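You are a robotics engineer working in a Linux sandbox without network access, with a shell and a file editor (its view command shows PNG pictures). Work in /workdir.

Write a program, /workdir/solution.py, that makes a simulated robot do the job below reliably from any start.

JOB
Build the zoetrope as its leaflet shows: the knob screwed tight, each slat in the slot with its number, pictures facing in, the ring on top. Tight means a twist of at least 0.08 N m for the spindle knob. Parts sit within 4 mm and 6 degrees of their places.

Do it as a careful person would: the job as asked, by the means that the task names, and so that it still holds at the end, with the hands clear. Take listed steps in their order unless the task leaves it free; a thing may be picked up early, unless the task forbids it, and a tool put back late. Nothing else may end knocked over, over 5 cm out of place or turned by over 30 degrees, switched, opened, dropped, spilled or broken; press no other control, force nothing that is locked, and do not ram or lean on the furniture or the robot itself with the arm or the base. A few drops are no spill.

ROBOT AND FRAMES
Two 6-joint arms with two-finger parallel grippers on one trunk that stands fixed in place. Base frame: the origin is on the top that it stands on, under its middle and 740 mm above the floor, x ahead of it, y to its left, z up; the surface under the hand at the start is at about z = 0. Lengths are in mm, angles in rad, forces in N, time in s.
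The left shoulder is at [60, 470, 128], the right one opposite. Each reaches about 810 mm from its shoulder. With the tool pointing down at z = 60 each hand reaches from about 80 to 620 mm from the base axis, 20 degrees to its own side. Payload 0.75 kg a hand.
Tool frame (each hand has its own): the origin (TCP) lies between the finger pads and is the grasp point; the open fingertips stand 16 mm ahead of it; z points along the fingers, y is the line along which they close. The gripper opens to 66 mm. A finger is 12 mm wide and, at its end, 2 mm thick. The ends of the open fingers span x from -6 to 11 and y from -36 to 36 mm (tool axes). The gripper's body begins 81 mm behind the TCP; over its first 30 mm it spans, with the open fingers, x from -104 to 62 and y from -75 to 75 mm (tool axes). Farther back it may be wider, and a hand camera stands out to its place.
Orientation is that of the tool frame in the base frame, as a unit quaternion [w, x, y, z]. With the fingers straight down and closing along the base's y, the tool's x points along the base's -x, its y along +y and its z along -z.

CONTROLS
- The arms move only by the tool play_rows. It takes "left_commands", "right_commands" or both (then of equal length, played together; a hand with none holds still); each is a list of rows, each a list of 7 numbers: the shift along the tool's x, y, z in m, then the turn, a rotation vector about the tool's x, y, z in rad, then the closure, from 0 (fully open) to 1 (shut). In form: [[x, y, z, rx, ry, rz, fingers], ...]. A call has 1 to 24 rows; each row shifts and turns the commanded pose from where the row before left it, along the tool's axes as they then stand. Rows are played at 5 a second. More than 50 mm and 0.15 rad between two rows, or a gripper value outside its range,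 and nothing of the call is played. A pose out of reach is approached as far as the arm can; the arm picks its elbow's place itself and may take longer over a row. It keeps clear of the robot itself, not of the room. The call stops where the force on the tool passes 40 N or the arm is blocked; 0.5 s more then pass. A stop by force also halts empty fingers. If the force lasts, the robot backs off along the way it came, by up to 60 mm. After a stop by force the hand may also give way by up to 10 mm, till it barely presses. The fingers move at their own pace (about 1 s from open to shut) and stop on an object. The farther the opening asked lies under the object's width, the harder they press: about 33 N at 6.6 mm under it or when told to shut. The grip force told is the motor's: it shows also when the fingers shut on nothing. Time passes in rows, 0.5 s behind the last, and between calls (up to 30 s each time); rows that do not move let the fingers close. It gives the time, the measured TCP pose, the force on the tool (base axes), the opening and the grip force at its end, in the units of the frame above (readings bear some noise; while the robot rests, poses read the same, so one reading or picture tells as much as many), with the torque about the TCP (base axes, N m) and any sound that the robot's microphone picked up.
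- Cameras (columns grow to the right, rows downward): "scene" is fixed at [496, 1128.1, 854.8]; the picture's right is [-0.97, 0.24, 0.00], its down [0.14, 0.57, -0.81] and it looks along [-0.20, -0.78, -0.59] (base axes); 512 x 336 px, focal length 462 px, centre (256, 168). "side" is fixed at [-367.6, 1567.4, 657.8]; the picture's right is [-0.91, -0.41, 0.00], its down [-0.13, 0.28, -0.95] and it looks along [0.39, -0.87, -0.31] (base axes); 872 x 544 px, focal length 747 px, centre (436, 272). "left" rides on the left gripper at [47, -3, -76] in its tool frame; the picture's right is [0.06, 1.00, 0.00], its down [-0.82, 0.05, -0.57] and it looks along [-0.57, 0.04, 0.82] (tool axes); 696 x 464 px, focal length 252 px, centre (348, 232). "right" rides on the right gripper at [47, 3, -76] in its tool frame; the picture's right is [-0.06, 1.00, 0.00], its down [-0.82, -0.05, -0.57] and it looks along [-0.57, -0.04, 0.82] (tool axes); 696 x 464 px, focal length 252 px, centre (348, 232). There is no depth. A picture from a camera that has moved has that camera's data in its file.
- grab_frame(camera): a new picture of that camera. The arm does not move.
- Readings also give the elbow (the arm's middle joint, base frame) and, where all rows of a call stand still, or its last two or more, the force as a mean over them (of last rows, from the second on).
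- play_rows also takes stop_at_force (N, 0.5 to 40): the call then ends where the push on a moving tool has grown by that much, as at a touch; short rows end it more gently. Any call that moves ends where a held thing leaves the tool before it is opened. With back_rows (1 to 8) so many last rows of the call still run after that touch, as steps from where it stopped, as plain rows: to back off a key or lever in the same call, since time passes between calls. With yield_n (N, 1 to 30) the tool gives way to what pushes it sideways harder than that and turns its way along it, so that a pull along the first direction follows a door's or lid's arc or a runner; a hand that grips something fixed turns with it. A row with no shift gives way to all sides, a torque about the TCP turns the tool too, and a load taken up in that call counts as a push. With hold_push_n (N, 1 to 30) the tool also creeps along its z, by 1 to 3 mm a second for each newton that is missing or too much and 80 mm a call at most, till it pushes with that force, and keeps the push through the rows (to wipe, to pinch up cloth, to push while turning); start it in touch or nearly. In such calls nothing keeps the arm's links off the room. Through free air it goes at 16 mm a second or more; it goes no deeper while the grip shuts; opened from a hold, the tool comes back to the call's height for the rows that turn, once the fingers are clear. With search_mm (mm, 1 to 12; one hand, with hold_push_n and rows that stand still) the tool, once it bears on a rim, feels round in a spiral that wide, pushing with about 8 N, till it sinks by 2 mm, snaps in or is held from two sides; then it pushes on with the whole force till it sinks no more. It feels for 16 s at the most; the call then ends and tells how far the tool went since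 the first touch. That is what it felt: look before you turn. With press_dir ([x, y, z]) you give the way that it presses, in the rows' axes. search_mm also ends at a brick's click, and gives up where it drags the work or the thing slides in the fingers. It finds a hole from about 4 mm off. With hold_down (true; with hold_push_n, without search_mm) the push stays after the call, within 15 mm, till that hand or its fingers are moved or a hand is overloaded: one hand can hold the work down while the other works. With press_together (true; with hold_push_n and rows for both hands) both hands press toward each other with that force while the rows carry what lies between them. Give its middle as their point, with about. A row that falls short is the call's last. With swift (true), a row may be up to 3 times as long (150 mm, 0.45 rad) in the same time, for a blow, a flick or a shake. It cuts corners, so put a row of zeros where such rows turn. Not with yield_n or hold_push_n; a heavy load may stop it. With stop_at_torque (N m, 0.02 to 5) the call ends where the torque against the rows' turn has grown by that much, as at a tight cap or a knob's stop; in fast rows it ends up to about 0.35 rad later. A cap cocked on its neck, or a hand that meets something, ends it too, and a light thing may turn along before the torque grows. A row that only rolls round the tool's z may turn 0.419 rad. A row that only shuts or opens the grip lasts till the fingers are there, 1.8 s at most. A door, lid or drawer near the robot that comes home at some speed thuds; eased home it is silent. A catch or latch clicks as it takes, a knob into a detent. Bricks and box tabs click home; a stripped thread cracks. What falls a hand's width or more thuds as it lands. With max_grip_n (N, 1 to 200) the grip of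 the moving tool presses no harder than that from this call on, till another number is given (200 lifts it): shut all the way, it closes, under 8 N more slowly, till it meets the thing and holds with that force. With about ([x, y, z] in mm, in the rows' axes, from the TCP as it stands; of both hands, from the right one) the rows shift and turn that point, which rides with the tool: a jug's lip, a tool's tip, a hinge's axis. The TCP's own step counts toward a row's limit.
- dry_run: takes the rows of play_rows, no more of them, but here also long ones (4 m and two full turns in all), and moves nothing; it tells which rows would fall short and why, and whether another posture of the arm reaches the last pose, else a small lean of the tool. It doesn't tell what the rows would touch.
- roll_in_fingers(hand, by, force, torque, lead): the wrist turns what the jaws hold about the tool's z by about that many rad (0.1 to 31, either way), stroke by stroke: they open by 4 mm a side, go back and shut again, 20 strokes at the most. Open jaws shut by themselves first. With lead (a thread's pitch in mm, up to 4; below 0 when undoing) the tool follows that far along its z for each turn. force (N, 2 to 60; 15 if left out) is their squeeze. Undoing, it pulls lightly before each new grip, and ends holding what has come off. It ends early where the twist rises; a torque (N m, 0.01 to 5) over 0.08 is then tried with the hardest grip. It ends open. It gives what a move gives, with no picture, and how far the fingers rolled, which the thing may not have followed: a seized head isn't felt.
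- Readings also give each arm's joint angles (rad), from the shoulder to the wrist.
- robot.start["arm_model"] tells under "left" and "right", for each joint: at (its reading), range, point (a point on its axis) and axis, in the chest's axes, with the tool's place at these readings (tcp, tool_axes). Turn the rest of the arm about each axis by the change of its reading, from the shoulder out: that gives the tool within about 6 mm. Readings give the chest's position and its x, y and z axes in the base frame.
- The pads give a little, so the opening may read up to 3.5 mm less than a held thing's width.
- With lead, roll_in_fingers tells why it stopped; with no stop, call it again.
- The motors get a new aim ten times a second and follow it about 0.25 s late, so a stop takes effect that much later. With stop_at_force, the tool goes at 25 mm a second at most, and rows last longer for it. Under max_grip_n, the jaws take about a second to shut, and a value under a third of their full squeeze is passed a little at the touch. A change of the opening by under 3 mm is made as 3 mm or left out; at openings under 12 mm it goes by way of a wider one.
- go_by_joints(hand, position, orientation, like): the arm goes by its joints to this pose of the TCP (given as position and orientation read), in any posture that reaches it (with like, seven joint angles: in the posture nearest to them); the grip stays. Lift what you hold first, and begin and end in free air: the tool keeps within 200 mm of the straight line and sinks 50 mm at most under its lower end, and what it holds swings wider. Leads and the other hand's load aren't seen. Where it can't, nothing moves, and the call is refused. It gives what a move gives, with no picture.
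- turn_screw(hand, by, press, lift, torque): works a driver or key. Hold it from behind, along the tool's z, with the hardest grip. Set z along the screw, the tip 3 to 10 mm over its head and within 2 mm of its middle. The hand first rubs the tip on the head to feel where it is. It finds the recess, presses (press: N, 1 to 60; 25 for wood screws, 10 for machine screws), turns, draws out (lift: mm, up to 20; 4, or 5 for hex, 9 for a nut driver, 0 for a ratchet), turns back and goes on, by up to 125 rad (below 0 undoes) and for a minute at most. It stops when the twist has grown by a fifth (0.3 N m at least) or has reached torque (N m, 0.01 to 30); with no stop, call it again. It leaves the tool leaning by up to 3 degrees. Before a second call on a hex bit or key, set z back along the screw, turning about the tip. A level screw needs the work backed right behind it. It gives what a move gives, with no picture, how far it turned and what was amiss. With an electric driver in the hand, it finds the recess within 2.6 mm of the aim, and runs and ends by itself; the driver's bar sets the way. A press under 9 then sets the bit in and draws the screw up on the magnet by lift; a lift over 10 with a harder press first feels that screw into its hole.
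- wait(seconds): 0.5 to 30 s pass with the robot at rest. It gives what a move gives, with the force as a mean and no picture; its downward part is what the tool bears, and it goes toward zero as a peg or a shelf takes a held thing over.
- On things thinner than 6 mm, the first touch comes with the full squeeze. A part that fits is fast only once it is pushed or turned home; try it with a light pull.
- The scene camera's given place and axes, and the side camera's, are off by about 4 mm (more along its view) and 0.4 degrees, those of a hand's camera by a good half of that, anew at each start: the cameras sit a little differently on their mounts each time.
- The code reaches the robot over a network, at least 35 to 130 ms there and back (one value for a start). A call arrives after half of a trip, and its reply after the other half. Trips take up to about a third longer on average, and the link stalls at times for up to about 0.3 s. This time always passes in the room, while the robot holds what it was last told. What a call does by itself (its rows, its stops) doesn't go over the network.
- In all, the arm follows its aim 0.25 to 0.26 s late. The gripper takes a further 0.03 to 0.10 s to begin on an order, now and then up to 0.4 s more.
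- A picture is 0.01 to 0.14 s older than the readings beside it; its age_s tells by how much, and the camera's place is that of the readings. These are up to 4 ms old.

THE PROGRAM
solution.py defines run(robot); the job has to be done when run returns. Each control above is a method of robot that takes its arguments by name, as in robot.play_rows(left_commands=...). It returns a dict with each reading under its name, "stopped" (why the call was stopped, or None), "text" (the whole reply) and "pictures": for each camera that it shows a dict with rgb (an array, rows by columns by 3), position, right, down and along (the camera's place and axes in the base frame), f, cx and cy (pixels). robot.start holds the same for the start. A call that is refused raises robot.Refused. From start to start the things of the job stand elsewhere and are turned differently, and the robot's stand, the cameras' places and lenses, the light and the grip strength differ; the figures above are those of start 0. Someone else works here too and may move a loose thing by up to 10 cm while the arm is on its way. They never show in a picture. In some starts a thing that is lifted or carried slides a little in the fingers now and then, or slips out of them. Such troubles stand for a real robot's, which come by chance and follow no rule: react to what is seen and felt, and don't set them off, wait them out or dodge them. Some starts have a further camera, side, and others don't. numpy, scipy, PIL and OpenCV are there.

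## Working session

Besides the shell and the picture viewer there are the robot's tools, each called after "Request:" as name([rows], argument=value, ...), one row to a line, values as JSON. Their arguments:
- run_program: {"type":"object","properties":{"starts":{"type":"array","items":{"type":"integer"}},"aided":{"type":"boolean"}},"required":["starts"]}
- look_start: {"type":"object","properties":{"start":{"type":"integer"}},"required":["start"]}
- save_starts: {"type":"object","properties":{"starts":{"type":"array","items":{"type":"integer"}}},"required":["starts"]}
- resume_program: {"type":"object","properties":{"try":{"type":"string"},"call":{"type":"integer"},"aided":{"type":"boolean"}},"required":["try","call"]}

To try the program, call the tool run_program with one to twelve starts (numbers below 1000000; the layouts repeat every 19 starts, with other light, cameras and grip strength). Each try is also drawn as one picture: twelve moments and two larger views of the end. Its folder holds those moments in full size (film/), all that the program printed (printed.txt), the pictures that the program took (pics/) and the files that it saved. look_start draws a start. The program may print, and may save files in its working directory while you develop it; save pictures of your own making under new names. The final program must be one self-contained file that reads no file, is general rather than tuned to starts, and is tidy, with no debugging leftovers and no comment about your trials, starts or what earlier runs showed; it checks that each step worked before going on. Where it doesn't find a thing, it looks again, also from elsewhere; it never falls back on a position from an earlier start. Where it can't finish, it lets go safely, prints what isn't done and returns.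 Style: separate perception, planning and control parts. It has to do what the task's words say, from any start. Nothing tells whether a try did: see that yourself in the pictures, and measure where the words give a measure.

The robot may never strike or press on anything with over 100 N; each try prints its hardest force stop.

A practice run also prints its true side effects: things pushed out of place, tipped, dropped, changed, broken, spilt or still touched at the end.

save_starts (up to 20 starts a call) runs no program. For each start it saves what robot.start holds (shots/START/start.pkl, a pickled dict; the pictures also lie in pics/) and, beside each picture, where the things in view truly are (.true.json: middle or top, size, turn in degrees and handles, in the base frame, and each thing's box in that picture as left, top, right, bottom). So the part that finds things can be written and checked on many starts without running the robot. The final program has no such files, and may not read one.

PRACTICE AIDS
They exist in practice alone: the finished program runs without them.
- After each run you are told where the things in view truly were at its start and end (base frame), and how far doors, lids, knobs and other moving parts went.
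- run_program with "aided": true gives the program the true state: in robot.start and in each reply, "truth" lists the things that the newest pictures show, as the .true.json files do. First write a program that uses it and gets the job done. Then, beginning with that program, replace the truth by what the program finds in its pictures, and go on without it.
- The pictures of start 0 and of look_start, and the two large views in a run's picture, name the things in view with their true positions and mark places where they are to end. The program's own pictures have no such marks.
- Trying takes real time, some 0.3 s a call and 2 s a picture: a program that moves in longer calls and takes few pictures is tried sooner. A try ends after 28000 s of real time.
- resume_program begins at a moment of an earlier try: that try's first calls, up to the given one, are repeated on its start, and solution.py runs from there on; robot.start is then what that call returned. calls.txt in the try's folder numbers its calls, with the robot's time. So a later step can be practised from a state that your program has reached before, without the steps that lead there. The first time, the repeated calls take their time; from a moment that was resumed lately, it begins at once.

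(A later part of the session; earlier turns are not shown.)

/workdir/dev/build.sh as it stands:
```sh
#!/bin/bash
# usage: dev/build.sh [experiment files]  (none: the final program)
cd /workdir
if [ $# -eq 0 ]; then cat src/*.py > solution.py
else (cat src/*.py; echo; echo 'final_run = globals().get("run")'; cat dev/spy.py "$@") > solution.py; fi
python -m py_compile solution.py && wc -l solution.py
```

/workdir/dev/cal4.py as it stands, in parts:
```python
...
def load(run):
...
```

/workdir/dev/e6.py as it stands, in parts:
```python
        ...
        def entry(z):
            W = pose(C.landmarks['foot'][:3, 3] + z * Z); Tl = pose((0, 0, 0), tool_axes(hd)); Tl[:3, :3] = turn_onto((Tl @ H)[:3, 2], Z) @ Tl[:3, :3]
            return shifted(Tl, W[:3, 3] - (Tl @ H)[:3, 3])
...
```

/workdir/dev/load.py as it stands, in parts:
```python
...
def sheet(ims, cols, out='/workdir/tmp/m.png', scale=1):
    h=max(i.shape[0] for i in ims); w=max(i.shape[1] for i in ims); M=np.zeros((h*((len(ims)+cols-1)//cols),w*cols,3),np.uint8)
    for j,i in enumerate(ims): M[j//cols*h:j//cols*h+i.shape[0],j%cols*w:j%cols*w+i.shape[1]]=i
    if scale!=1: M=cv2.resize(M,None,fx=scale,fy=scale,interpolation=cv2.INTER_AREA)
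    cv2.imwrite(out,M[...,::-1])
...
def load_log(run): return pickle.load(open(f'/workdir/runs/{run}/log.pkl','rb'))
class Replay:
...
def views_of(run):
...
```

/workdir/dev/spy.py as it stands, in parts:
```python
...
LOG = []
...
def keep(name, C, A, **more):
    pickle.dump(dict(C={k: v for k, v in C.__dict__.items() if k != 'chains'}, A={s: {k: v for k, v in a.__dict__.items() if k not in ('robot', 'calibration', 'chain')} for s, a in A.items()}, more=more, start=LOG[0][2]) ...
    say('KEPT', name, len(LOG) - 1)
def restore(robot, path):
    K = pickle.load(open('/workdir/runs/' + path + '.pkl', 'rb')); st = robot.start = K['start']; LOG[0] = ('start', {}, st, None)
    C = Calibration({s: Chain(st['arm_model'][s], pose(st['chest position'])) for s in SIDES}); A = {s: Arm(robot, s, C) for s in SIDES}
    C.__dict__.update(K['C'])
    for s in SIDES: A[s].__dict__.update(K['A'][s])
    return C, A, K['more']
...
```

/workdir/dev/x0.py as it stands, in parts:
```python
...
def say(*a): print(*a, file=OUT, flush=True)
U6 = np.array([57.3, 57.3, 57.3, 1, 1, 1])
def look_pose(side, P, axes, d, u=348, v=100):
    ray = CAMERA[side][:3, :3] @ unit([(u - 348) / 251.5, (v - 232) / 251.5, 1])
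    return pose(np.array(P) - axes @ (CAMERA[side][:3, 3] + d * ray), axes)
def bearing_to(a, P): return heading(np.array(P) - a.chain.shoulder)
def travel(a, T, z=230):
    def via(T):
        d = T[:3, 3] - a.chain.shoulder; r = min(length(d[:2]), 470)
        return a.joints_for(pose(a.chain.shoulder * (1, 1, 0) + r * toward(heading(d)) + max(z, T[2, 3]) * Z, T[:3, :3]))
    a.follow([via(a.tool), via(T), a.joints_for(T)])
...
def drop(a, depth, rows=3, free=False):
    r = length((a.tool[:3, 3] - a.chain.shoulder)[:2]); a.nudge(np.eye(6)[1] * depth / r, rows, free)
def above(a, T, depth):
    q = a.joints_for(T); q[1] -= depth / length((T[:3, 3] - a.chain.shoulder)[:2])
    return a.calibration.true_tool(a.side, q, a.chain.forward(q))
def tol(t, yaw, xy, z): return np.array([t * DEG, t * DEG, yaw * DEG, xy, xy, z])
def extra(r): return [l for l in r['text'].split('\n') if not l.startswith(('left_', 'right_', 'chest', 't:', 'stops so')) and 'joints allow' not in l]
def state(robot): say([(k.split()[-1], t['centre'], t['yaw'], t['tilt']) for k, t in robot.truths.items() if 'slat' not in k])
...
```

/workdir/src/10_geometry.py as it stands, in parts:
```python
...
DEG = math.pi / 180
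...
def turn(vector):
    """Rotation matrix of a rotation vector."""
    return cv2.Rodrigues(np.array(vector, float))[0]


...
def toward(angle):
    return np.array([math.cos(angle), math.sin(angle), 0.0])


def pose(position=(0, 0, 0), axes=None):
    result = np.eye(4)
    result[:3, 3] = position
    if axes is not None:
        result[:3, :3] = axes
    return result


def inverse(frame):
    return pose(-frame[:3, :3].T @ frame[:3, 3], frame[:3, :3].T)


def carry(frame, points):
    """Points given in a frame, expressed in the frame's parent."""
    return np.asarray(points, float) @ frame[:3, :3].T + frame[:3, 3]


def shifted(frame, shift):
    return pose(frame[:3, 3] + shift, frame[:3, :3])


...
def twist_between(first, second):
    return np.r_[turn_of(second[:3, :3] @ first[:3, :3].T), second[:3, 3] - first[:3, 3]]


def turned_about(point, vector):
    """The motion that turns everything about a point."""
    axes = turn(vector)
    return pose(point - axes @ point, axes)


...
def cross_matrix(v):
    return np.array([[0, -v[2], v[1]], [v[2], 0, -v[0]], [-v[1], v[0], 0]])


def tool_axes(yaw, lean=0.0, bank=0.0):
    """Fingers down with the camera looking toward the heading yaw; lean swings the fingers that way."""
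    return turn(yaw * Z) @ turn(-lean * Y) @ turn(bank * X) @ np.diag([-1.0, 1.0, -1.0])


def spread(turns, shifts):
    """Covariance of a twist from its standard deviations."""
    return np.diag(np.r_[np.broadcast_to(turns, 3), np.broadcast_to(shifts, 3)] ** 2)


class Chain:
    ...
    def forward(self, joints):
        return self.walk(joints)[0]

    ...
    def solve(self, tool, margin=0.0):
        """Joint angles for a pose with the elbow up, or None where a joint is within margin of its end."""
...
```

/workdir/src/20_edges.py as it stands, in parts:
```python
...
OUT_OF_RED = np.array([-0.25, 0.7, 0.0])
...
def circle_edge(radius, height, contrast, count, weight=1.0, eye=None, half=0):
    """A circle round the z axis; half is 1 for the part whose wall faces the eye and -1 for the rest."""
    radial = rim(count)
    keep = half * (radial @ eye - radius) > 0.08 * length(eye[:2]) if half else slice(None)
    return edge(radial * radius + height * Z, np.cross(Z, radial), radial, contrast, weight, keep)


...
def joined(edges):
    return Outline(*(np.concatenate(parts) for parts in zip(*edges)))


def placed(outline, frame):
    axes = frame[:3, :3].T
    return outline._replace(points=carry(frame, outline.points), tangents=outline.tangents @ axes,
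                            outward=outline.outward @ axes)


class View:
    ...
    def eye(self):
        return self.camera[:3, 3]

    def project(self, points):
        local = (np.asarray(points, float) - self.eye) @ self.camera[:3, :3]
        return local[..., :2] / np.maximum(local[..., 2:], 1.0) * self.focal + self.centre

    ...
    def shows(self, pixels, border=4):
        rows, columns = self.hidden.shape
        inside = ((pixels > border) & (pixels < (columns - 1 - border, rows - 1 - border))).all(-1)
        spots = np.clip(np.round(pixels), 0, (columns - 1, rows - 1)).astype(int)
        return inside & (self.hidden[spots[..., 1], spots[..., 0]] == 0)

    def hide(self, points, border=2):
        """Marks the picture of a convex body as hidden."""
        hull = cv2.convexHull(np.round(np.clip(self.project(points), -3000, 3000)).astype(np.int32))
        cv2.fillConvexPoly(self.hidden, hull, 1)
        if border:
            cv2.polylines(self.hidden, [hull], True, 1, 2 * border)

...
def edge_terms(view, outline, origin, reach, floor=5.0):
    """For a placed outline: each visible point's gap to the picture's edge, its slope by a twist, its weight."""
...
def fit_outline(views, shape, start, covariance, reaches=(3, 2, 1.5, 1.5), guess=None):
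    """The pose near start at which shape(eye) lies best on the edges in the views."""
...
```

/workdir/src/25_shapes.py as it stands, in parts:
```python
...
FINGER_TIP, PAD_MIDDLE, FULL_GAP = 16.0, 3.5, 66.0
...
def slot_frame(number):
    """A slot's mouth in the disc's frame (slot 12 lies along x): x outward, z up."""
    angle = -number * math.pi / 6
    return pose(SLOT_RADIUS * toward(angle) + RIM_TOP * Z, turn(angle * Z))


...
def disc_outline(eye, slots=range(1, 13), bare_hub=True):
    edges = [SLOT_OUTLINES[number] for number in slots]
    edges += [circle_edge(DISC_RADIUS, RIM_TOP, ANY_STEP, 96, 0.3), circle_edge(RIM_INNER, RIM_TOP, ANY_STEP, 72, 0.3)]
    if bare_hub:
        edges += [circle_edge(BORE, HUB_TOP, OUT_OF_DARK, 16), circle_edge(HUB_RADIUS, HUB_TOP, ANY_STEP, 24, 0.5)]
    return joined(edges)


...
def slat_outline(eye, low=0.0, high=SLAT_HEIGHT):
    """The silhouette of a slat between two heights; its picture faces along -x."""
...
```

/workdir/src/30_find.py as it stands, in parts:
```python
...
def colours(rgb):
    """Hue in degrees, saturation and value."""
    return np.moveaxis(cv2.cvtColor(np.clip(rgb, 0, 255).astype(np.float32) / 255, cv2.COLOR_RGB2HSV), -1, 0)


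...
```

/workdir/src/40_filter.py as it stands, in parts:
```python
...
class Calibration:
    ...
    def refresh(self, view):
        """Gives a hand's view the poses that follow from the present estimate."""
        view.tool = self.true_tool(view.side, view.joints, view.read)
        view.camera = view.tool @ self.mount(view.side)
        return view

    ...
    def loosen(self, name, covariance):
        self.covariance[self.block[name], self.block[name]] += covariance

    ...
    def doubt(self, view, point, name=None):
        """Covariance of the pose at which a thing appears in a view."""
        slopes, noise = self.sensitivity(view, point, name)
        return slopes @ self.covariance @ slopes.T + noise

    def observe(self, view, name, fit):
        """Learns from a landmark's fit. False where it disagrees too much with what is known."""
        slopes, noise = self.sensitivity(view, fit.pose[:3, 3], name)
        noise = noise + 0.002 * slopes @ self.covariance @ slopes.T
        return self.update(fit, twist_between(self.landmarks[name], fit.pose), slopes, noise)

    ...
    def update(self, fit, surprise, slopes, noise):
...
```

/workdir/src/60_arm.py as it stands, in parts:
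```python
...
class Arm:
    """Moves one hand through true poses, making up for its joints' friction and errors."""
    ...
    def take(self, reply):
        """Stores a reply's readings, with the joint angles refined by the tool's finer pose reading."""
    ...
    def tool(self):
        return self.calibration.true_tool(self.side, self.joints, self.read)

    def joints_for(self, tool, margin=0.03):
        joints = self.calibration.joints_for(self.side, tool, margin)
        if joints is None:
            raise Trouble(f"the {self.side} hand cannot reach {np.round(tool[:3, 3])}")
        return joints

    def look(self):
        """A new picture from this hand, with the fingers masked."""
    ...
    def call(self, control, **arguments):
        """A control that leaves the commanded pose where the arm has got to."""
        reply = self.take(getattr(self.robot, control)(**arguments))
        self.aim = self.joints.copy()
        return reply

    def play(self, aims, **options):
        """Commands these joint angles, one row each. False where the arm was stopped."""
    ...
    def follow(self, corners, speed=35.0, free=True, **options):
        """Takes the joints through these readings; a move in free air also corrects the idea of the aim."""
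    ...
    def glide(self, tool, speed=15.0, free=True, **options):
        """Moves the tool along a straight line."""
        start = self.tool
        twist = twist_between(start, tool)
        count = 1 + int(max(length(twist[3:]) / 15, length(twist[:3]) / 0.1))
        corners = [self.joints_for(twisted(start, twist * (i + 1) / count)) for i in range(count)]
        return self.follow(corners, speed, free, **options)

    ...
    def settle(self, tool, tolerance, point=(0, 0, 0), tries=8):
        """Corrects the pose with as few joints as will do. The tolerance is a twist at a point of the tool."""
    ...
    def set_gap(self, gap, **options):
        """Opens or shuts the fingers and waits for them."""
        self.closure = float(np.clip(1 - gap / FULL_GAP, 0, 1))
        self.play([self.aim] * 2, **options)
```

View /workdir/tmp/m.png

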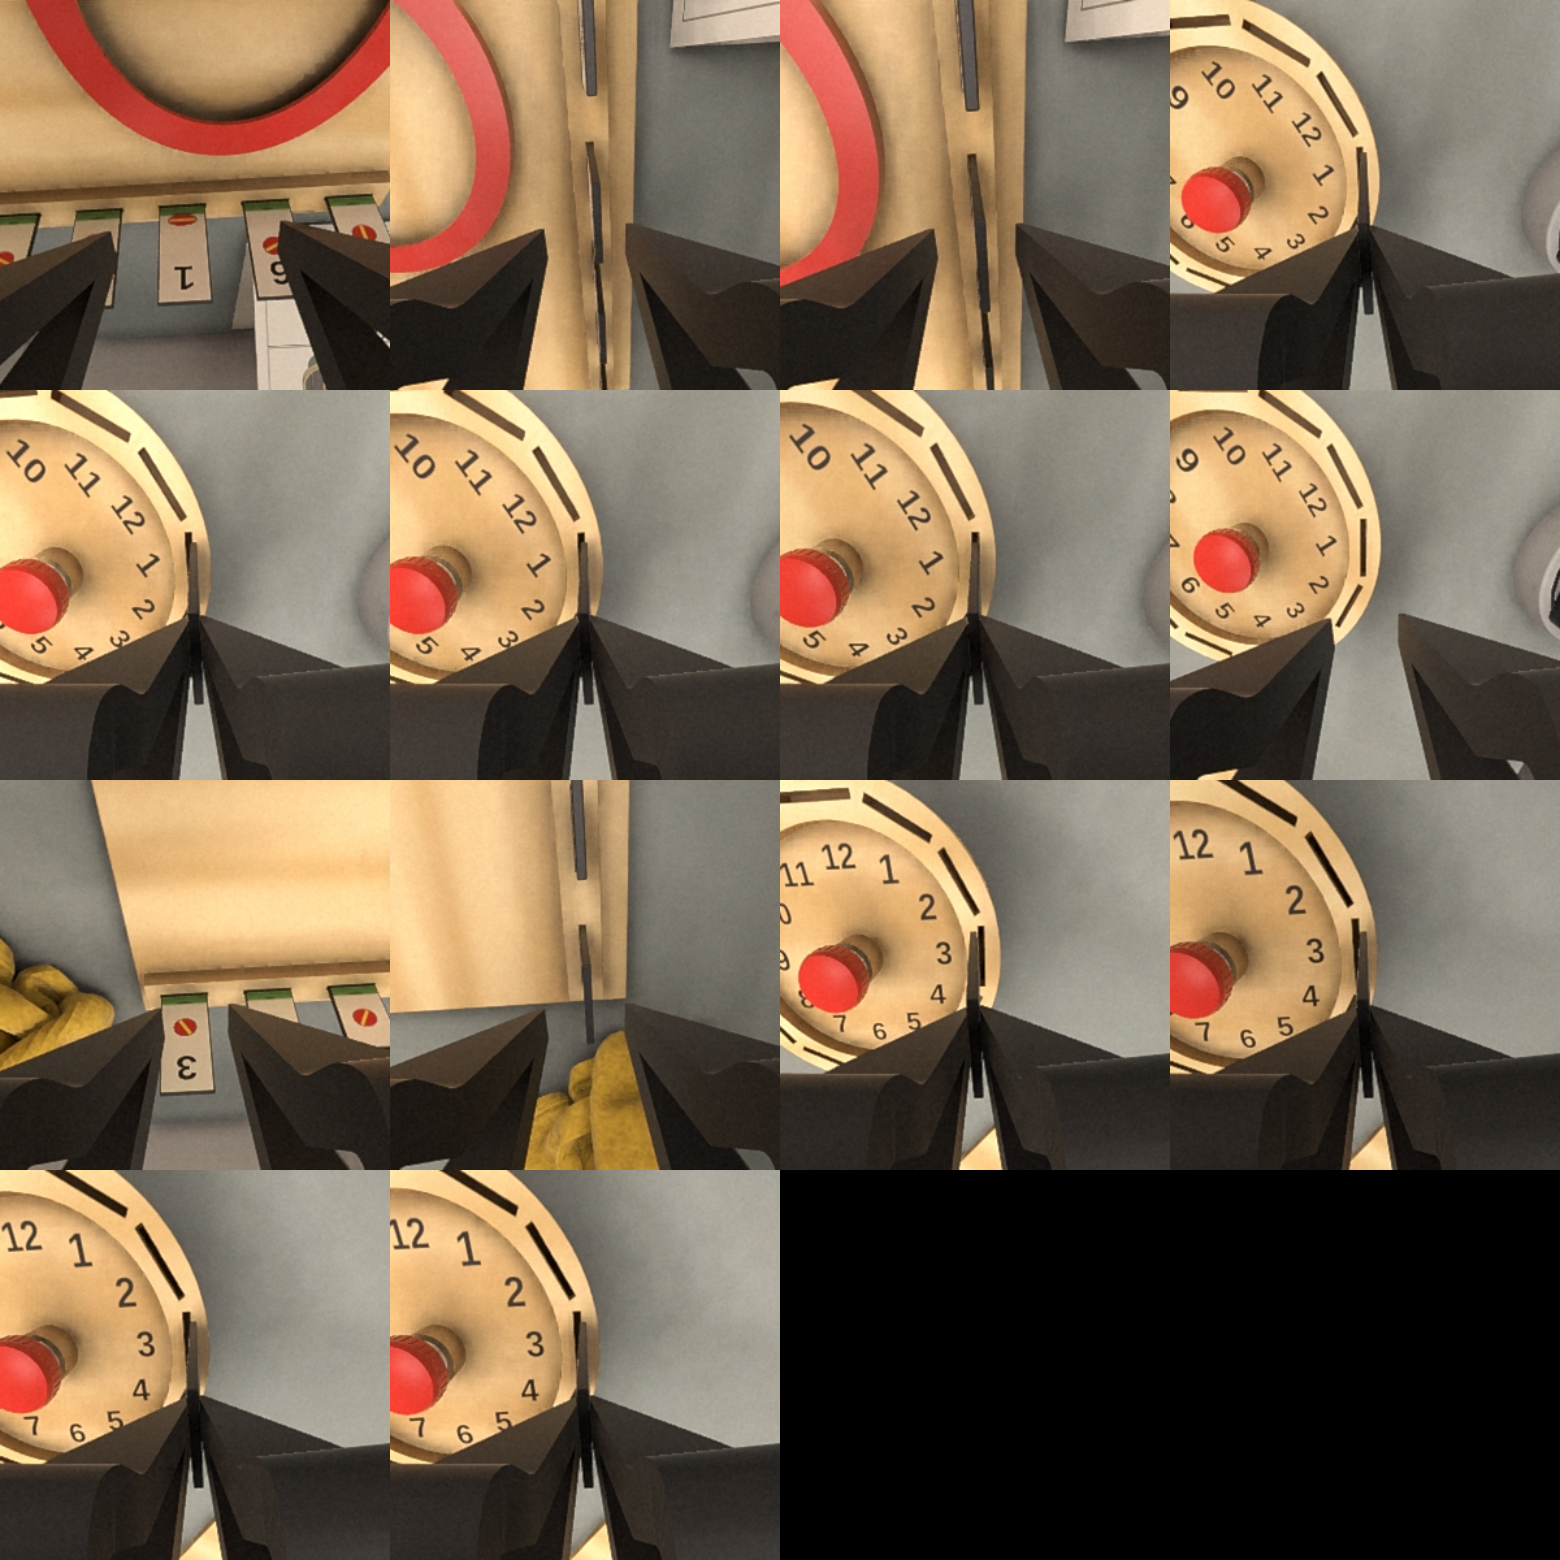

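```bash
cd /workdir
cat >> dev/x0.py <<'E'
def slat_in_hand(a, H, v=None):
    v = v or a.look(); T = v.tool @ H; g = v.tool[:3, 3] + 8 * v.tool[:3, 2] - T[:3, 3]
    M = np.block([[np.eye(3), np.zeros((3, 3))], [cross_matrix(g), np.eye(3)]]) @ np.kron(np.eye(2), v.tool[:3, :3])
    cov = M @ spread((.4 * DEG, 1 * DEG, .4 * DEG), (1, .5, .7)) @ M.T
    f = fit_outline([v], lambda e: slat_outline(e, 0, 66), T, cov, (5, 3, 2, 1.5)); H = inverse(v.tool) @ f.pose
    say('in hand', H[:3, 3], H[:3, 2] * 57, H[:3, 0] * 57, round(f.share, 2), f.count); return H, v
E
cat > dev/e11.py <<'E'
def go(robot):
    C, A, M = restore(robot, '011_start16/slat1'); L, R = A['left'], A['right']; H = M['H']; k = 1
    H = pose((3.5, 0, 86.8), np.array([[0, 1, 0], [1, 0, 0], [0, 0, -1.]]).T @ np.diag([1, 1, 1])); shape = lambda e: disc_outline(e, bare_hub=False)
    say(M['H'], H)
    slot = lambda: C.landmarks['disc'] @ slot_frame(k); entry = lambda z, dx=0, dy=0: slot() @ pose((dx, dy, z)) @ inverse(H)
    for dx, dy in ((0, 0), (0, 0), (.7, 0), (-.7, 0), (0, 1), (0, -1), (1.4, 0), (-1.4, 0), (0, 2), (0, -2), (0, 0)):
        R.glide(entry(12)); R.glide(entry(10, 14)); H, v = slat_in_hand(R, H)
        v.hide(carry(v.tool @ H, list(itertools.product((-1.5, 1.5), (-15, 15), (0, 85))))); C.loosen('disc', spread((0, 0, 2 * DEG), (.3, .3, 0)))
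        D = C.landmarks['disc']; f = fit_outline([v], shape, D, C.doubt(v, D[:3, 3], 'disc'), (6, 3, 2, 1.5)); say('disc', twist_between(D, f.pose) * U6, f.share, C.observe(v, 'disc', f))
        n = len(LOG); R.glide(entry(6, dx, dy)); ok = R.settle(above(R, entry(0, dx, dy), 4.5), tol(.8, .7, .3, 1.8), H[:3, 3], 12); say((dx, dy), 'settle', ok, len(LOG) - n, (inverse(slot()) @ R.tool @ H)[:3, 3])
        z = (inverse(slot()) @ R.tool @ H)[2, 3]
        drop(R, z + 5, 4); p = (inverse(slot()) @ R.tool @ H)[:3, 3]; say('   dropped', p, R.force, extra(R.reply))
        if p[2] < -2:
            drop(R, 12, 4); say('   deeper', (inverse(slot()) @ R.tool @ H)[:3, 3], R.force, extra(R.reply))
        else:
            R.look(); R.play([R.aim] * 3, hold_push_n=3, search_mm=3); R.aim = R.joints.copy(); say('   search', R.reply['t'], (inverse(slot()) @ R.tool @ H)[:3, 3], extra(R.reply))
    R.look(); keep('done', C, A, H=H)
E
dev/build.sh dev/x0.py dev/e11.py
```

```text
875 solution.py
```

Request:
resume_program(try="011_start16", call=288, aided=true)

```text
start 16: the program ran to its end; ended at 537 s after 171 calls; force stops 0; side effects: zo slat1 is still touched; picture: runs/012_start16/film.png
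truly, at the start (base frame, mm): zoetrope foot middle [324.0, 32.0, 47.0], turned -89.0 degrees; brass bearing middle [222.0, 68.0, 6.0], turned 33.0 degrees; slotted disc middle [237.0, 285.0, 22.0], turned 166.0 degrees; white spacer middle [284.0, 416.0, 15.0], turned -1.0 degrees; picture slat middle [496.0, -243.0, 52.0], turned -91.0 degrees; picture slat middle [487.0, 372.0, 52.0], turned -89.0 degrees; picture slat middle [494.0, -405.0, 52.0], turned -91.0 degrees; picture slat middle [490.0, 210.0, 52.0], turned -89.0 degrees; picture slat middle [485.0, 480.0, 52.0], turned -89.0 degrees; picture slat middle [497.0, -189.0, 52.0], turned -91.0 degrees; picture slat middle [488.0, 318.0, 52.0], turned -89.0 degrees; picture slat middle [495.0, -351.0, 52.0], turned -91.0 degrees; picture slat middle [486.0, 426.0, 52.0], turned -89.0 degrees; picture slat middle [498.0, -135.0, 52.0], turned -91.0 degrees; picture slat middle [495.0, -297.0, 52.0], turned -91.0 degrees; picture slat middle [489.0, 264.0, 52.0], turned -89.0 degrees
truly, at the end (base frame, mm): zoetrope foot middle [240.0, 11.0, 47.0], turned -85.0 degrees; slotted disc middle [240.0, 11.0, 61.0], turned 131.0 degrees; white spacer middle [240.0, 11.0, 81.0], turned -51.0 degrees; picture slat middle [173.0, 1.0, 103.0], turned 106.0 degrees; picture slat middle [487.0, 372.0, 52.0], turned -89.0 degrees; picture slat middle [494.0, -405.0, 52.0], turned -91.0 degrees; picture slat middle [490.0, 210.0, 52.0], turned -89.0 degrees; picture slat middle [485.0, 480.0, 52.0], turned -89.0 degrees; picture slat middle [497.0, -189.0, 52.0], turned -91.0 degrees; picture slat middle [488.0, 318.0, 52.0], turned -89.0 degrees; picture slat middle [495.0, -351.0, 52.0], turned -91.0 degrees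; picture slat middle [486.0, 426.0, 52.0], turned -89.0 degrees; picture slat middle [498.0, -135.0, 52.0], turned -91.0 degrees; picture slat middle [496.0, -297.0, 52.0], turned -91.0 degrees; picture slat middle [489.0, 264.0, 52.0], turned -89.0 degrees; top ring middle [380.0, -213.0, 17.0], turned 167.0 degrees
```

```bash
cd /workdir; cat $(ls -d runs/* | tail -1)/out.txt
```

```text
[[ 0.    1.    0.02  4.42]
 [ 1.   -0.    0.03 -1.97]
 [ 0.03  0.02 -1.   86.85]
 [ 0.    0.    0.    1.  ]] [[ 0.   1.   0.   3.5]
 [ 1.   0.   0.   0. ]
 [ 0.   0.  -1.  86.8]
 [ 0.   0.   0.   1. ]]
in hand [ 1.28  0.17 86.85] [  1.28  -0.34 -56.98] [-0.28 57.   -0.35] 0.77 27
disc [ 0.04 -0.02  0.01  0.04  0.33  0.21] 1.0 True
(0, 0) settle True 11 [-0.23 -0.09  3.88]
   dropped [ 0.37  0.62 -3.01] [-1.4 -8.7 -2.3] []
   deeper [  0.34   0.94 -10.81] [ 0.4 -1.5  3.3] []
in hand [ 1.22  0.09 86.9 ] [  1.41  -0.4  -56.98] [-0.43 57.   -0.41] 0.77 27
disc [-0.01 -0.01  0.75  0.   -0.31  0.06] 1.0 True
(0, 0) settle True 13 [-0.42 -0.56  4.56]
   dropped [ 0.93  0.98 -5.2 ] [ -2.2 -11.5  -2.7] []
   deeper [  0.32   0.78 -11.53] [-1.  -8.4  4.8] []
in hand [ 1.19  0.05 86.94] [  1.54  -0.48 -56.98] [-0.53 57.   -0.5 ] 0.71 25
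disc [ 0.01  0.05  0.24 -0.46  0.07 -0.07] 0.9960159362549801 True
(0.7, 0) settle False 13 [ 0.2  -0.08  5.57]
   dropped [ 0.63  0.34 -3.02] [-0.4 -4.5  0.5] []
   deeper [  0.12   0.52 -11.43] [-1.5 -7.7  3. ] []
in hand [ 1.22  0.15 86.99] [  1.22  -0.06 -56.99] [-0.67 57.   -0.07] 0.88 36
disc [ 0.01  0.03 -0.14  0.07  0.29 -0.08] 0.9923076923076923 True
(-0.7, 0) settle False 13 [-1.36 -0.11  4.72]
   dropped [-0.62 -0.3  -1.66] [0.4 1.5 4.1] []
   search 436.0 [ -0.2   -0.91 -14.27] ['the right tool went since the first touch: [-0.3, -0.4, -2.4]']
in hand [-1.59  0.02 86.95] [  2.66  -0.15 -56.94] [-0.72 57.   -0.18] 0.88 29
disc [-0.   -0.   -0.21 -0.32 -0.23  0.03] 0.992 True
(0, 1) settle True 5 [-0.28  0.83  5.61]
   dropped [ 0.41  2.   -4.59] [ -2.9 -10.8  -3.5] []
   deeper [ -0.22   2.34 -12.98] [ -1.4 -10.8   1.1] []
in hand [-1.71  0.04 86.97] [  2.72  -0.15 -56.94] [-0.81 56.99 -0.19] 0.85 28
disc [-0.   -0.02  0.38  0.13 -0.35  0.1 ] 0.9920634920634921 True
(0, -1) settle True 4 [-0.   -1.31  2.99]
   dropped [-0.4  -1.16 -3.68] [-1.5 -8.   1. ] []
   deeper [ -0.34   0.08 -13.09] [-1.3 -7.7  1.1] []
in hand [-1.66  0.06 86.99] [  2.46   0.16 -56.95] [-0.95 56.99  0.12] 0.97 32
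disc [ 0.02 -0.01  1.    0.35  0.42 -0.02] 0.9960159362549801 True
(1.4, 0) settle True 10 [ 1.37 -0.17  3.15]
   dropped [ 1.38 -0.53 -1.17] [-0.8 -5.5  0.7] []
   stopped: 106 stopped in row 3 (right hand): it sank and bears again, or is held from two sides; the commanded pose is now t
   search 469.6 [ -0.66  -2.67 -14.15] ['the right tool went since the first touch: [0.4, 0.1, -10.1]', 'stopped in row 3 (right hand): it sank and bears again, or is held from two sides; the commanded pose is now the measured one']
in hand [-1.02  0.12 87.1 ] [  1.88   0.03 -56.97] [-0.92 56.99  0.  ] 0.98 40
disc [-0.01  0.03  0.35 -0.12  0.08 -0.08] 1.0 True
(-1.4, 0) settle True 4 [-1.82 -0.4   2.79]
   dropped [-0.39  0.04 -3.23] [-2.  -9.4 -1.8] []
   deeper [  0.63   1.8  -12.8 ] [-1.7 -9.4  0.2] []
in hand [-1.06 -0.08 87.14] [  1.6    0.16 -56.98] [-0.92 56.99  0.13] 1.0 41
disc [ 0.02 -0.01  0.59  0.38  0.33  0.04] 0.99609375 True
(0, 2) settle False 13 [-1.11  2.52  4.24]
   dropped [-0.55  2.14 -2.95] [-1.1 -5.   0.8] []
   deeper [  0.72   2.68 -12.94] [-0.4 -4.9  0.4] []
in hand [-1.06 -0.1  87.19] [  1.35   0.18 -56.98] [-0.92 56.99  0.16] 1.0 41
disc [-0.02  0.    1.22 -0.2  -0.44 -0.02] 0.9961240310077519 True
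(0, -2) settle False 13 [-1.45 -1.81  4.33]
   dropped [-0.32 -1.04 -1.91] [-1.6 -7.3  1.2] []
   search 522.7 [-2.88 -3.03 -6.63] ['the right tool went since the first touch: [1.8, 1.0, -4.6]']
in hand [ 0.14 -0.05 87.22] [  1.16  -0.28 -56.99] [-0.64 57.   -0.29] 0.2 7
disc [ 0.04 -0.04 -1.    0.1   0.28  0.14] 0.744 True
(0, 0) settle False 13 [-1.83 -0.35  5.08]
   dropped [-0.2  -0.7  -3.34] [-1.2 -3.2  1.8] []
   deeper [-0.03 -1.81 -6.21] [-0.3 -3.7  8.3] []
KEPT done 171
```

```bash
cd /workdir; python - <<'E'
exec(open('/workdir/dev/load.py').read())
st,C,V=views_of('012_start16')
print([v.call for v in V])
sheet([cv2.resize(V[i].rgb[0:300,198:498].astype(np.uint8),None,fx=1.3,fy=1.3) for i in (0,-5,-4,-3,-2,-1)],3,scale=1)
L=load_log('012_start16'); A=Arm(Replay(L),'right',C); ch=A.chain; prev=None; np.set_printoptions(precision=1)
for i,(n,k,r,t) in enumerate(L):
    if n=='play_rows':
        A.take(r); rows=np.array(k['right_commands'])
        if prev is not None and i>138:
            T=ch.forward(prev); T2=T
            for w in rows: T2=T2@pose(w[:3]*1000,turn(w[3:6]))
            print(i,len(rows),(ch.solve(T2)-prev)*1e3,(A.joints-prev)*1e3)
        prev=A.joints
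E
```

```text
[3, 19, 37, 55, 70, 74, 84, 93, 105, 109, 118, 136, 151, 155, 171]
139 1 [-0.2  2.2  0.2  0.7  7.5  2.7] [ 1.7  6.1 -1.1  1.1  6.6  0.2]
140 1 [  1.6 -10.1  -0.3  -8.7  -6.9   5. ] [ 0.5 -0.4  1.1 -1.2 -3.7  0.3]
141 1 [ 0.4 -0.9  1.9 -1.7  2.   3.2] [ 2.   0.1 -0.3 -7.6 -1.6 11. ]
142 1 [ 1.9 -0.4  0.4  5.8  3.6 -8.6] [ 0.3 -0.5  0.9  5.3  1.5 -5.9]
143 1 [ 0.2 -1.   1.6 -8.3 -3.7  3. ] [ 1.2 -0.2  0.8 -7.4 -2.2 -1. ]
144 1 [ 1.1 -0.7  1.6  5.7  1.6  4. ] [ 0.2  0.4 -0.1  5.2  0.6 -0.1]
145 1 [ 0.1 -0.2  0.6 -8.2 -3.5  4.5] [ 1.6  0.4  1.6 -7.  -4.5  9.7]
146 1 [  1.5 -12.4   2.5   5.3   2.3  -9.1] [ 0.9 -0.3  0.8  4.6  2.8 -4.5]
147 1 [ 0.8 -1.2  1.5 -9.8 -3.9  7.9] [-0.   0.3  1.1 -6.9  0.2 -1.1]
148 1 [-0.2 -4.2  1.8  6.8 -0.  -9.6] [ 0.1 -0.4 -0.6  5.   0.3 -6.5]
149 1 [-0.  -2.2  0.1 -8.2  0.1  7.8] [ 0.4 -2.8  1.4 -8.8 -2.3  9.3]
150 4 [ 0.3 39.5  1.9  0.3 -2.4 -0.5] [ 0.6 12.9  0.5  1.3  1.   0.2]
152 3 [-0.1 -0.5  0.7 -0.1 -0.2 -0.1] [ -5.9   8.4   2.    5.5 -14.6  59. ]
153 2 [ -3.2 -44.5 -27.1   7.8  45.1 -70.7] [ -7.9 -13.7 -10.5   1.3  38.3 -71.7]
154 2 [ 35.7 -35.1  52.    4.2 -23.6  34.9] [ 33.6 -36.   39.6   4.5 -19.9  24.6]
156 1 [-27.1  46.1 -47.1 -12.1  -2.    6.9] [-27.   13.3 -23.9  -9.2  -8.8   8.6]
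157 1 [  1.8   6.1   9.9  18.   -6.1 -12.4] [-0.1 12.5 -4.1 15.5 -0.7 -4.2]
158 1 [-0.2 -8.9 -3.5 -7.2  4.7 -2.3] [ 0.2  0.4 -1.   0.2  0.8 -4.6]
159 1 [ 0.  -0.2 -0.2 -1.9  0.5  6.4] [ 2.4  0.6 -1.5 -8.8  1.   1.2]
160 1 [ 2.3  0.1 -0.7  4.7  0.8  4.4] [-0.2 -0.6  0.4  4.6 -0.2  6.4]
161 1 [-0.4 -1.1  1.1 -7.  -0.5 -2.1] [-0.2  0.2 -4.4  0.4  2.8 -0.1]
162 1 [-0.3 12.3 -3.6 -1.   7.3 -6.2] [ 0.1  5.4 -3.  -6.7  7.3 -3.6]
163 1 [-0.  -9.2 -2.2  7.7 -6.6  2.6] [ 0.9 -0.4  0.6  4.9 -4.4 -0.6]
164 1 [ 0.8 -1.   1.3 -8.1  2.1  7.5] [ 0.2  0.1 -0.5  0.1 -0.2  0.1]
165 1 [ 0.1 -0.4  0.2 -1.7  4.  -0.5] [ 0.8 -0.6  0.5 -7.   0.7  5.1]
166 1 [ 0.7 -1.1  1.2  6.7 -3.6 -1.6] [-0.   0.6 -0.9  5.5 -0.5  1.1]
167 1 [-0.1  0.1 -0.2 -7.3  4.3 -4.8] [ 0.1 -0.1 -0.1 -0.1  0.1 -4.8]
168 1 [-0.  -0.7  0.6 -1.6  0.6  6.7] [ 0.9 -0.2 -0.8 -8.9  0.5 -0.5]
169 4 [ 0.9 30.5 -0.5 -0.4 -3.7 -4.1] [ 2.1 18.7 -1.7  2.3 -0.7  0.9]
170 4 [ 2.  22.2 -1.1  2.2 -0.9  0.8] [ 1.9  7.6 -2.6 -0.7 -2.1  1.2]
```

View /workdir/tmp/m.png

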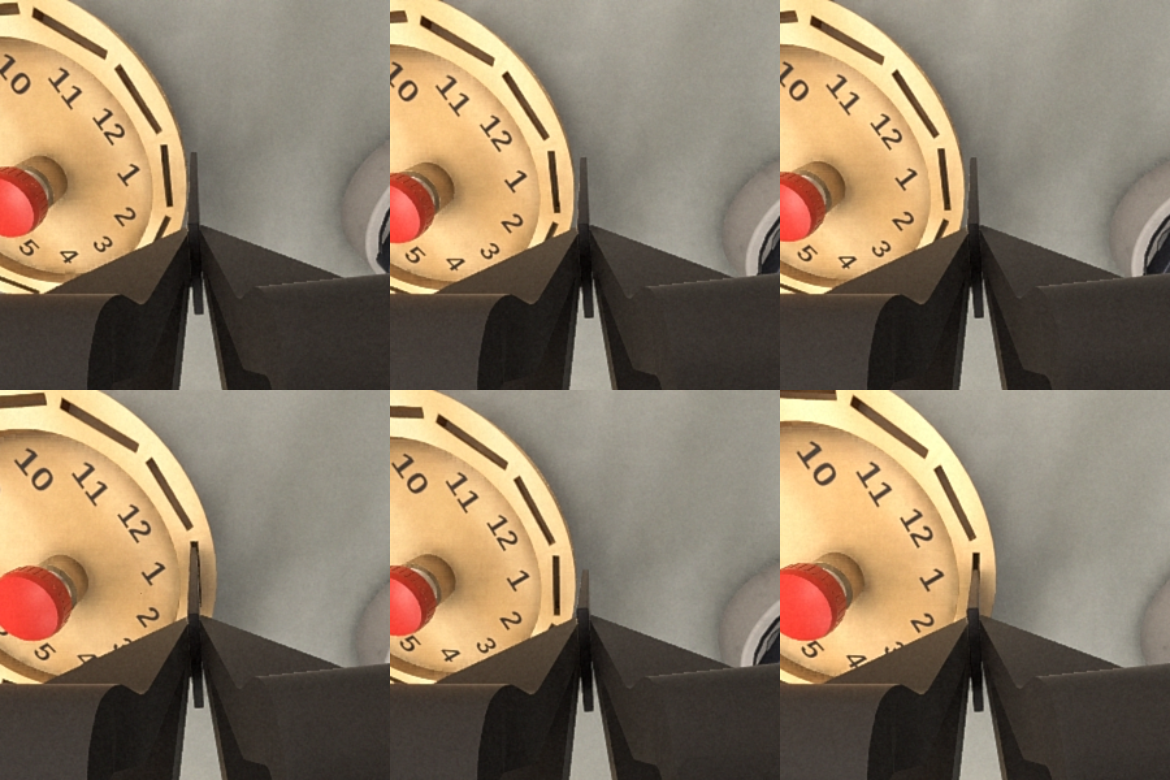

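```bash
cd /workdir
cat > dev/e12.py <<'E'
def red_mask(v):
    h, s, val = colours(v.rgb); return ((h < 20) | (h > 345)) & (s > .45) & (val > .15) & (v.hidden == 0)
def go(robot):
    C, A, M = restore(robot, '011_start16/slat1'); L, R = A['left'], A['right']; k = 1
    H = pose((1.2, 0, 86.8), np.array([[0, 1, 0], [1, 0, 0], [0, 0, -1.]])); shape = lambda e: disc_outline(e, bare_hub=False)
    slot = lambda: C.landmarks['disc'] @ slot_frame(k); entry = lambda z, dx=0, dy=0: slot() @ pose((dx, dy, z)) @ inverse(H)
    slats = lambda: say([(t['centre'], t['yaw'], t['tilt']) for t in robot.seen if 'slat' in t['name'] and t['centre'][0] < 400])
    R.glide(entry(10, 14)); H, v = slat_in_hand(R, H)
    R.glide(entry(6)); R.settle(above(R, entry(0), 5), tol(1, 1, .7, 2.5), H[:3, 3]); drop(R, 14, 4); say((inverse(slot()) @ R.tool @ H)[:3, 3]); drop(R, 12, 3); say((inverse(slot()) @ R.tool @ H)[:3, 3], R.force)
    R.look(); slats(); state(robot)
    c = C.landmarks['disc'][:3, 3]; G = entry(-12); R.follow([R.joints_for(turned_about(c, a * DEG * Z) @ G) for a in range(5, 65, 5)], 15, False); R.look(); slats(); state(robot); say(R.force)
    drop(R, 8, 3); R.look(); slats(); R.follow([R.joints]); R.set_gap(16); R.glide(shifted(R.tool, 35 * Z)); R.look(); slats(); state(robot)
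    R.call('wait', seconds=3); R.look(); slats(); state(robot)
    travel(R, look_pose('right', c + 50 * Z, tool_axes(bearing_to(R, c), 20 * DEG), 220, v=110), 180); R.look()
    P = np.array([380, -213, 9.]); R.set_gap(40); travel(R, look_pose('right', P, tool_axes(bearing_to(R, P), 0), 260, v=100), 180); R.look()
    travel(R, look_pose('right', P, tool_axes(bearing_to(R, P), 35 * DEG), 200, v=100), 180); R.look()
    out = -math.pi * .6; G = pose(P + 70.5 * toward(out) + 19 * Z, tool_axes(out + math.pi / 2)) @ pose((-PAD_MIDDLE, 0, 0))
    travel(R, shifted(G, 40 * Z), 180); R.look(); R.glide(shifted(G, 14 * Z)); R.settle(above(R, G, 14), tol(1, 2, 1, 2)); drop(R, 14, free=True); R.set_gap(0); say('gap', R.gap); R.look()
    R.glide(shifted(R.tool, 60 * Z)); R.look(); state(robot); say(R.force, R.reply['right_moment'])
    T = pose((330, -150, 250), tool_axes(0, 0, 50 * DEG)); R.follow([R.joints_for(pose((330, -230, 230), tool_axes(0))), R.joints_for(T)]); R.look(); state(robot)
    c = robot.truths['top ring']['centre']; say(c)
    L.follow([L.joints_for(look_pose('left', c, tool_axes(-math.pi / 2, 80 * DEG), 280, v=110))]); L.look()
E
dev/build.sh dev/x0.py dev/e12.py
```

```text
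880 solution.py
```

Request:
resume_program(try="011_start16", call=288, aided=true)

```text
start 16: the program ran to its end; ended at 411 s after 43 calls; force stops 0; side effects: zo ring is still touched; picture: runs/013_start16/film.png
truly, at the start (base frame, mm): zoetrope foot middle [324.0, 32.0, 47.0], turned -89.0 degrees; brass bearing middle [222.0, 68.0, 6.0], turned 33.0 degrees; slotted disc middle [237.0, 285.0, 22.0], turned 166.0 degrees; white spacer middle [284.0, 416.0, 15.0], turned -1.0 degrees; picture slat middle [496.0, -243.0, 52.0], turned -91.0 degrees; picture slat middle [487.0, 372.0, 52.0], turned -89.0 degrees; picture slat middle [494.0, -405.0, 52.0], turned -91.0 degrees; picture slat middle [490.0, 210.0, 52.0], turned -89.0 degrees; picture slat middle [485.0, 480.0, 52.0], turned -89.0 degrees; picture slat middle [497.0, -189.0, 52.0], turned -91.0 degrees; picture slat middle [488.0, 318.0, 52.0], turned -89.0 degrees; picture slat middle [495.0, -351.0, 52.0], turned -91.0 degrees; picture slat middle [486.0, 426.0, 52.0], turned -89.0 degrees; picture slat middle [498.0, -135.0, 52.0], turned -91.0 degrees; picture slat middle [495.0, -297.0, 52.0], turned -91.0 degrees; picture slat middle [489.0, 264.0, 52.0], turned -89.0 degrees
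truly, at the end (base frame, mm): zoetrope foot middle [240.0, 11.0, 47.0], turned -85.0 degrees; slotted disc middle [240.0, 11.0, 61.0], turned -168.0 degrees; white spacer middle [241.0, 11.0, 80.0], turned -34.0 degrees; picture slat middle [487.0, 372.0, 52.0], turned -89.0 degrees; picture slat middle [494.0, -405.0, 52.0], turned -91.0 degrees; picture slat middle [490.0, 210.0, 52.0], turned -89.0 degrees; picture slat middle [485.0, 480.0, 52.0], turned -89.0 degrees; picture slat middle [497.0, -189.0, 52.0], turned -91.0 degrees; picture slat middle [488.0, 318.0, 52.0], turned -89.0 degrees; picture slat middle [495.0, -351.0, 52.0], turned -91.0 degrees; picture slat middle [486.0, 426.0, 52.0], turned -89.0 degrees; picture slat middle [498.0, -135.0, 52.0], turned -91.0 degrees; picture slat middle [496.0, -297.0, 52.0], turned -91.0 degrees; picture slat middle [489.0, 264.0, 52.0], turned -89.0 degrees; top ring middle [326.0, -96.0, 297.0], turned -178.0 degrees; spindle knob middle [240.0, 11.0, 95.0], turned -37.0 degrees
```

```bash
cd /workdir; cat $(ls -d runs/* | tail -1)/out.txt; python - <<'E'
exec(open('/workdir/dev/load.py').read())
st,C,V=views_of('013_start16')
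print([v.call for v in V])
sheet([v.rgb[0:340].astype(np.uint8) for v in V[6:]],3,scale=.75)
E
```

```text
in hand [ 1.32  0.14 86.85] [ -0.24   0.22 -57.  ] [-0.42 57.    0.22] 0.97 34
[ 0.48  1.03 -8.1 ]
[  0.47   1.29 -12.01] [-1.  -7.1  7.9]
[([175.0, -3.0, 92.0], 103.0, 2)]
[('foot', [240.0, 11.0, 47.0], -85.0, 0), ('disc', [240.0, 11.0, 61.0], 133.0, 2), ('spacer', [240.0, 11.0, 81.0], -51.0, 1), ('ring', [380.0, -213.0, 17.0], 167.0, 0)]
[([220.0, -54.0, 93.0], 163.0, 0)]
[('foot', [240.0, 11.0, 47.0], -85.0, 0), ('disc', [240.0, 11.0, 61.0], -168.0, 2), ('spacer', [240.0, 11.0, 80.0], -35.0, 2), ('ring', [380.0, -213.0, 17.0], 167.0, 0)]
[ 4.3 11.5  2. ]
[([220.0, -54.0, 92.0], 162.0, 0)]
[([220.0, -52.0, 95.0], 162.0, 2)]
[('foot', [240.0, 11.0, 47.0], -85.0, 0), ('disc', [240.0, 11.0, 61.0], -168.0, 0), ('spacer', [241.0, 11.0, 80.0], -34.0, 0), ('ring', [380.0, -213.0, 17.0], 167.0, 0)]
[([220.0, -52.0, 95.0], 162.0, 2)]
[('foot', [240.0, 11.0, 47.0], -85.0, 0), ('disc', [240.0, 11.0, 61.0], -168.0, 0), ('spacer', [241.0, 11.0, 80.0], -34.0, 0), ('ring', [380.0, -213.0, 17.0], 167.0, 0)]
gap 16.0
[('foot', [240.0, 11.0, 47.0], -85.0, 0), ('disc', [240.0, 11.0, 61.0], -168.0, 0), ('spacer', [241.0, 11.0, 80.0], -34.0, 0), ('ring', [383.0, -210.0, 75.0], 166.0, 0), ('knob', [240.0, 11.0, 95.0], -37.0, 0)]
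[ 0.4  0.3 -6.2] [0.13, -0.15, -0.03]
[('foot', [240.0, 11.0, 47.0], -85.0, 0), ('disc', [240.0, 11.0, 61.0], -168.0, 0), ('spacer', [241.0, 11.0, 80.0], -34.0, 0), ('ring', [326.0, -96.0, 297.0], -178.0, 50), ('knob', [240.0, 11.0, 95.0], -37.0, 0)]
[326.0, -96.0, 297.0]
[2, 13, 15, 17, 21, 23, 25, 28, 30, 32, 37, 39, 41, 43]
```

View /workdir/tmp/m.png

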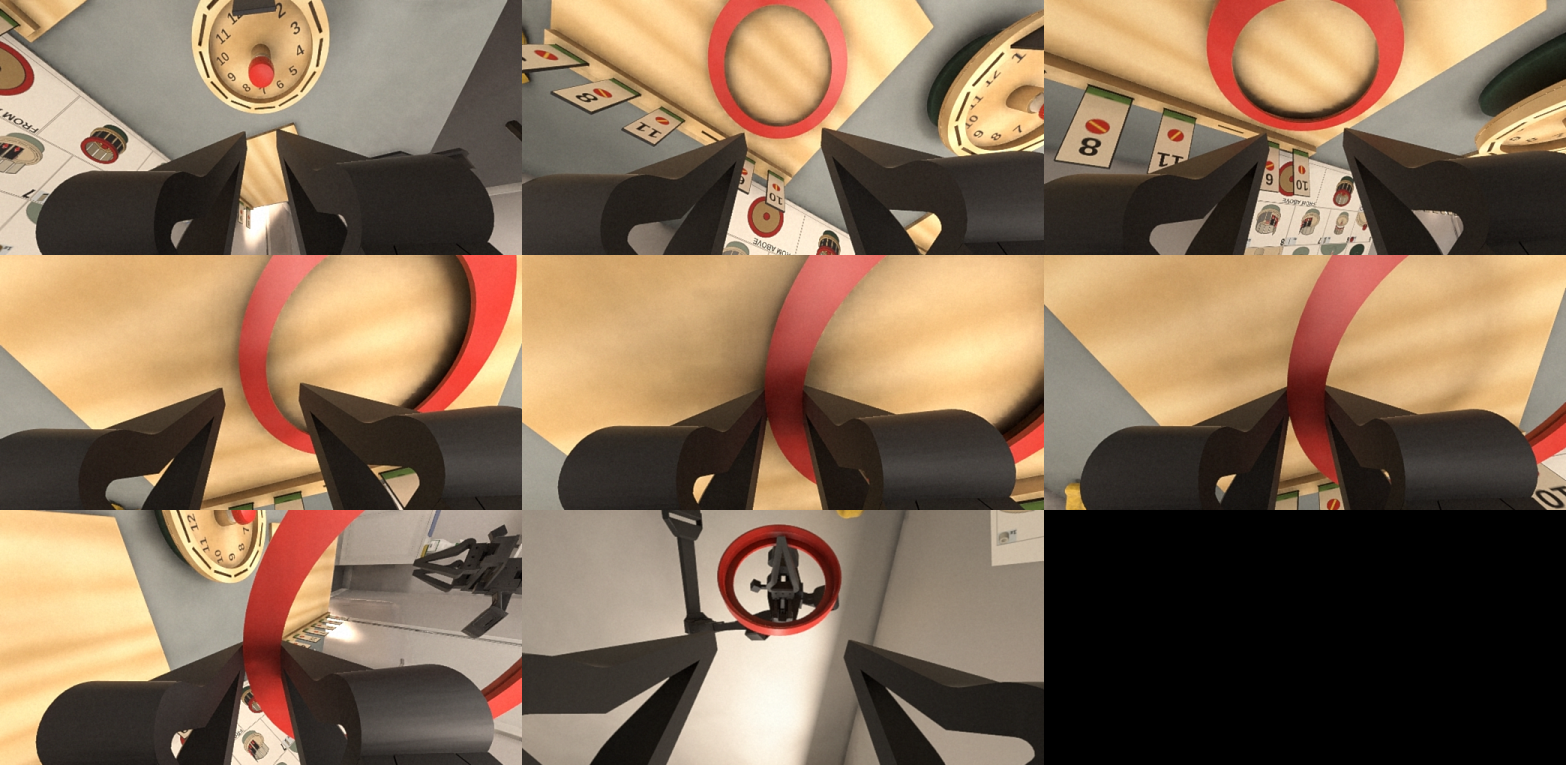

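```bash
cd /workdir
python - <<'E'
exec(open('/workdir/dev/load.py').read())
st,C,V=views_of('013_start16')
K=pickle.load(open('runs/011_start16/slat1.pkl','rb')); C.__dict__.update(K['C'])
for v in V: C.refresh(v)
vs=V[7:10]
from scipy.optimize import least_squares
p=np.array([380,-213,79,62,25.,9])
def shape(eye,p): return joined([circle_edge(p[2],p[4],OUT_OF_RED,96,1,eye,-1),circle_edge(p[2],p[5],OUT_OF_RED,96,1,eye,1),circle_edge(p[3],p[4],-OUT_OF_RED,96,1,eye,1)])
for reach in (6,4,2,2):
    A=[];b=[];w=[]
    for v in vs:
        F=pose((*p[:2],0)); eye=carry(inverse(F),v.eye); o=placed(shape(eye,p),F); m=v.shows(v.project(o.points)); g,s,ww=edge_terms(v,o,F[:3,3],reach); J=np.zeros((len(g),6)); J[:,:2]=s[:,3:5]
        for i in range(2,6):
            q=p.copy();q[i]+=1e-6; J[:,i]=((placed(shape(eye,q),F).points-o.points)[m]*s[:,3:]).sum(1)*1e6
        A.append(J);b.append(g);w.append(ww)
    A,b,w=map(np.concatenate,(A,b,w)); p+=least_squares(lambda x:(A@x-b)*np.sqrt(w),np.zeros(6),loss='cauchy',f_scale=.4).x; print(p,np.median(np.abs(b[w>0])))
a=cv2.resize((255*(V[-1].rgb[10:180,250:440]/255)**.55).astype(np.uint8),None,fx=4,fy=4,interpolation=cv2.INTER_CUBIC)
b=cv2.resize((255*(V[9].rgb[100:270,500:690]/255)**.55).astype(np.uint8),None,fx=4,fy=4,interpolation=cv2.INTER_CUBIC)
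sheet([a,b],2)
E
```

```text
[ 376.73 -216.7    77.66   60.73   25.09   28.53] 3.103743216064605
[ 376.76 -216.63   77.72   60.85   25.2    25.6 ] 0.17525717688602327
[ 376.77 -216.62   77.71   60.89   25.22   24.11] 0.1431688718477543
[ 376.76 -216.62   77.71   60.88   25.22   24.25] 0.14554732229554823
```

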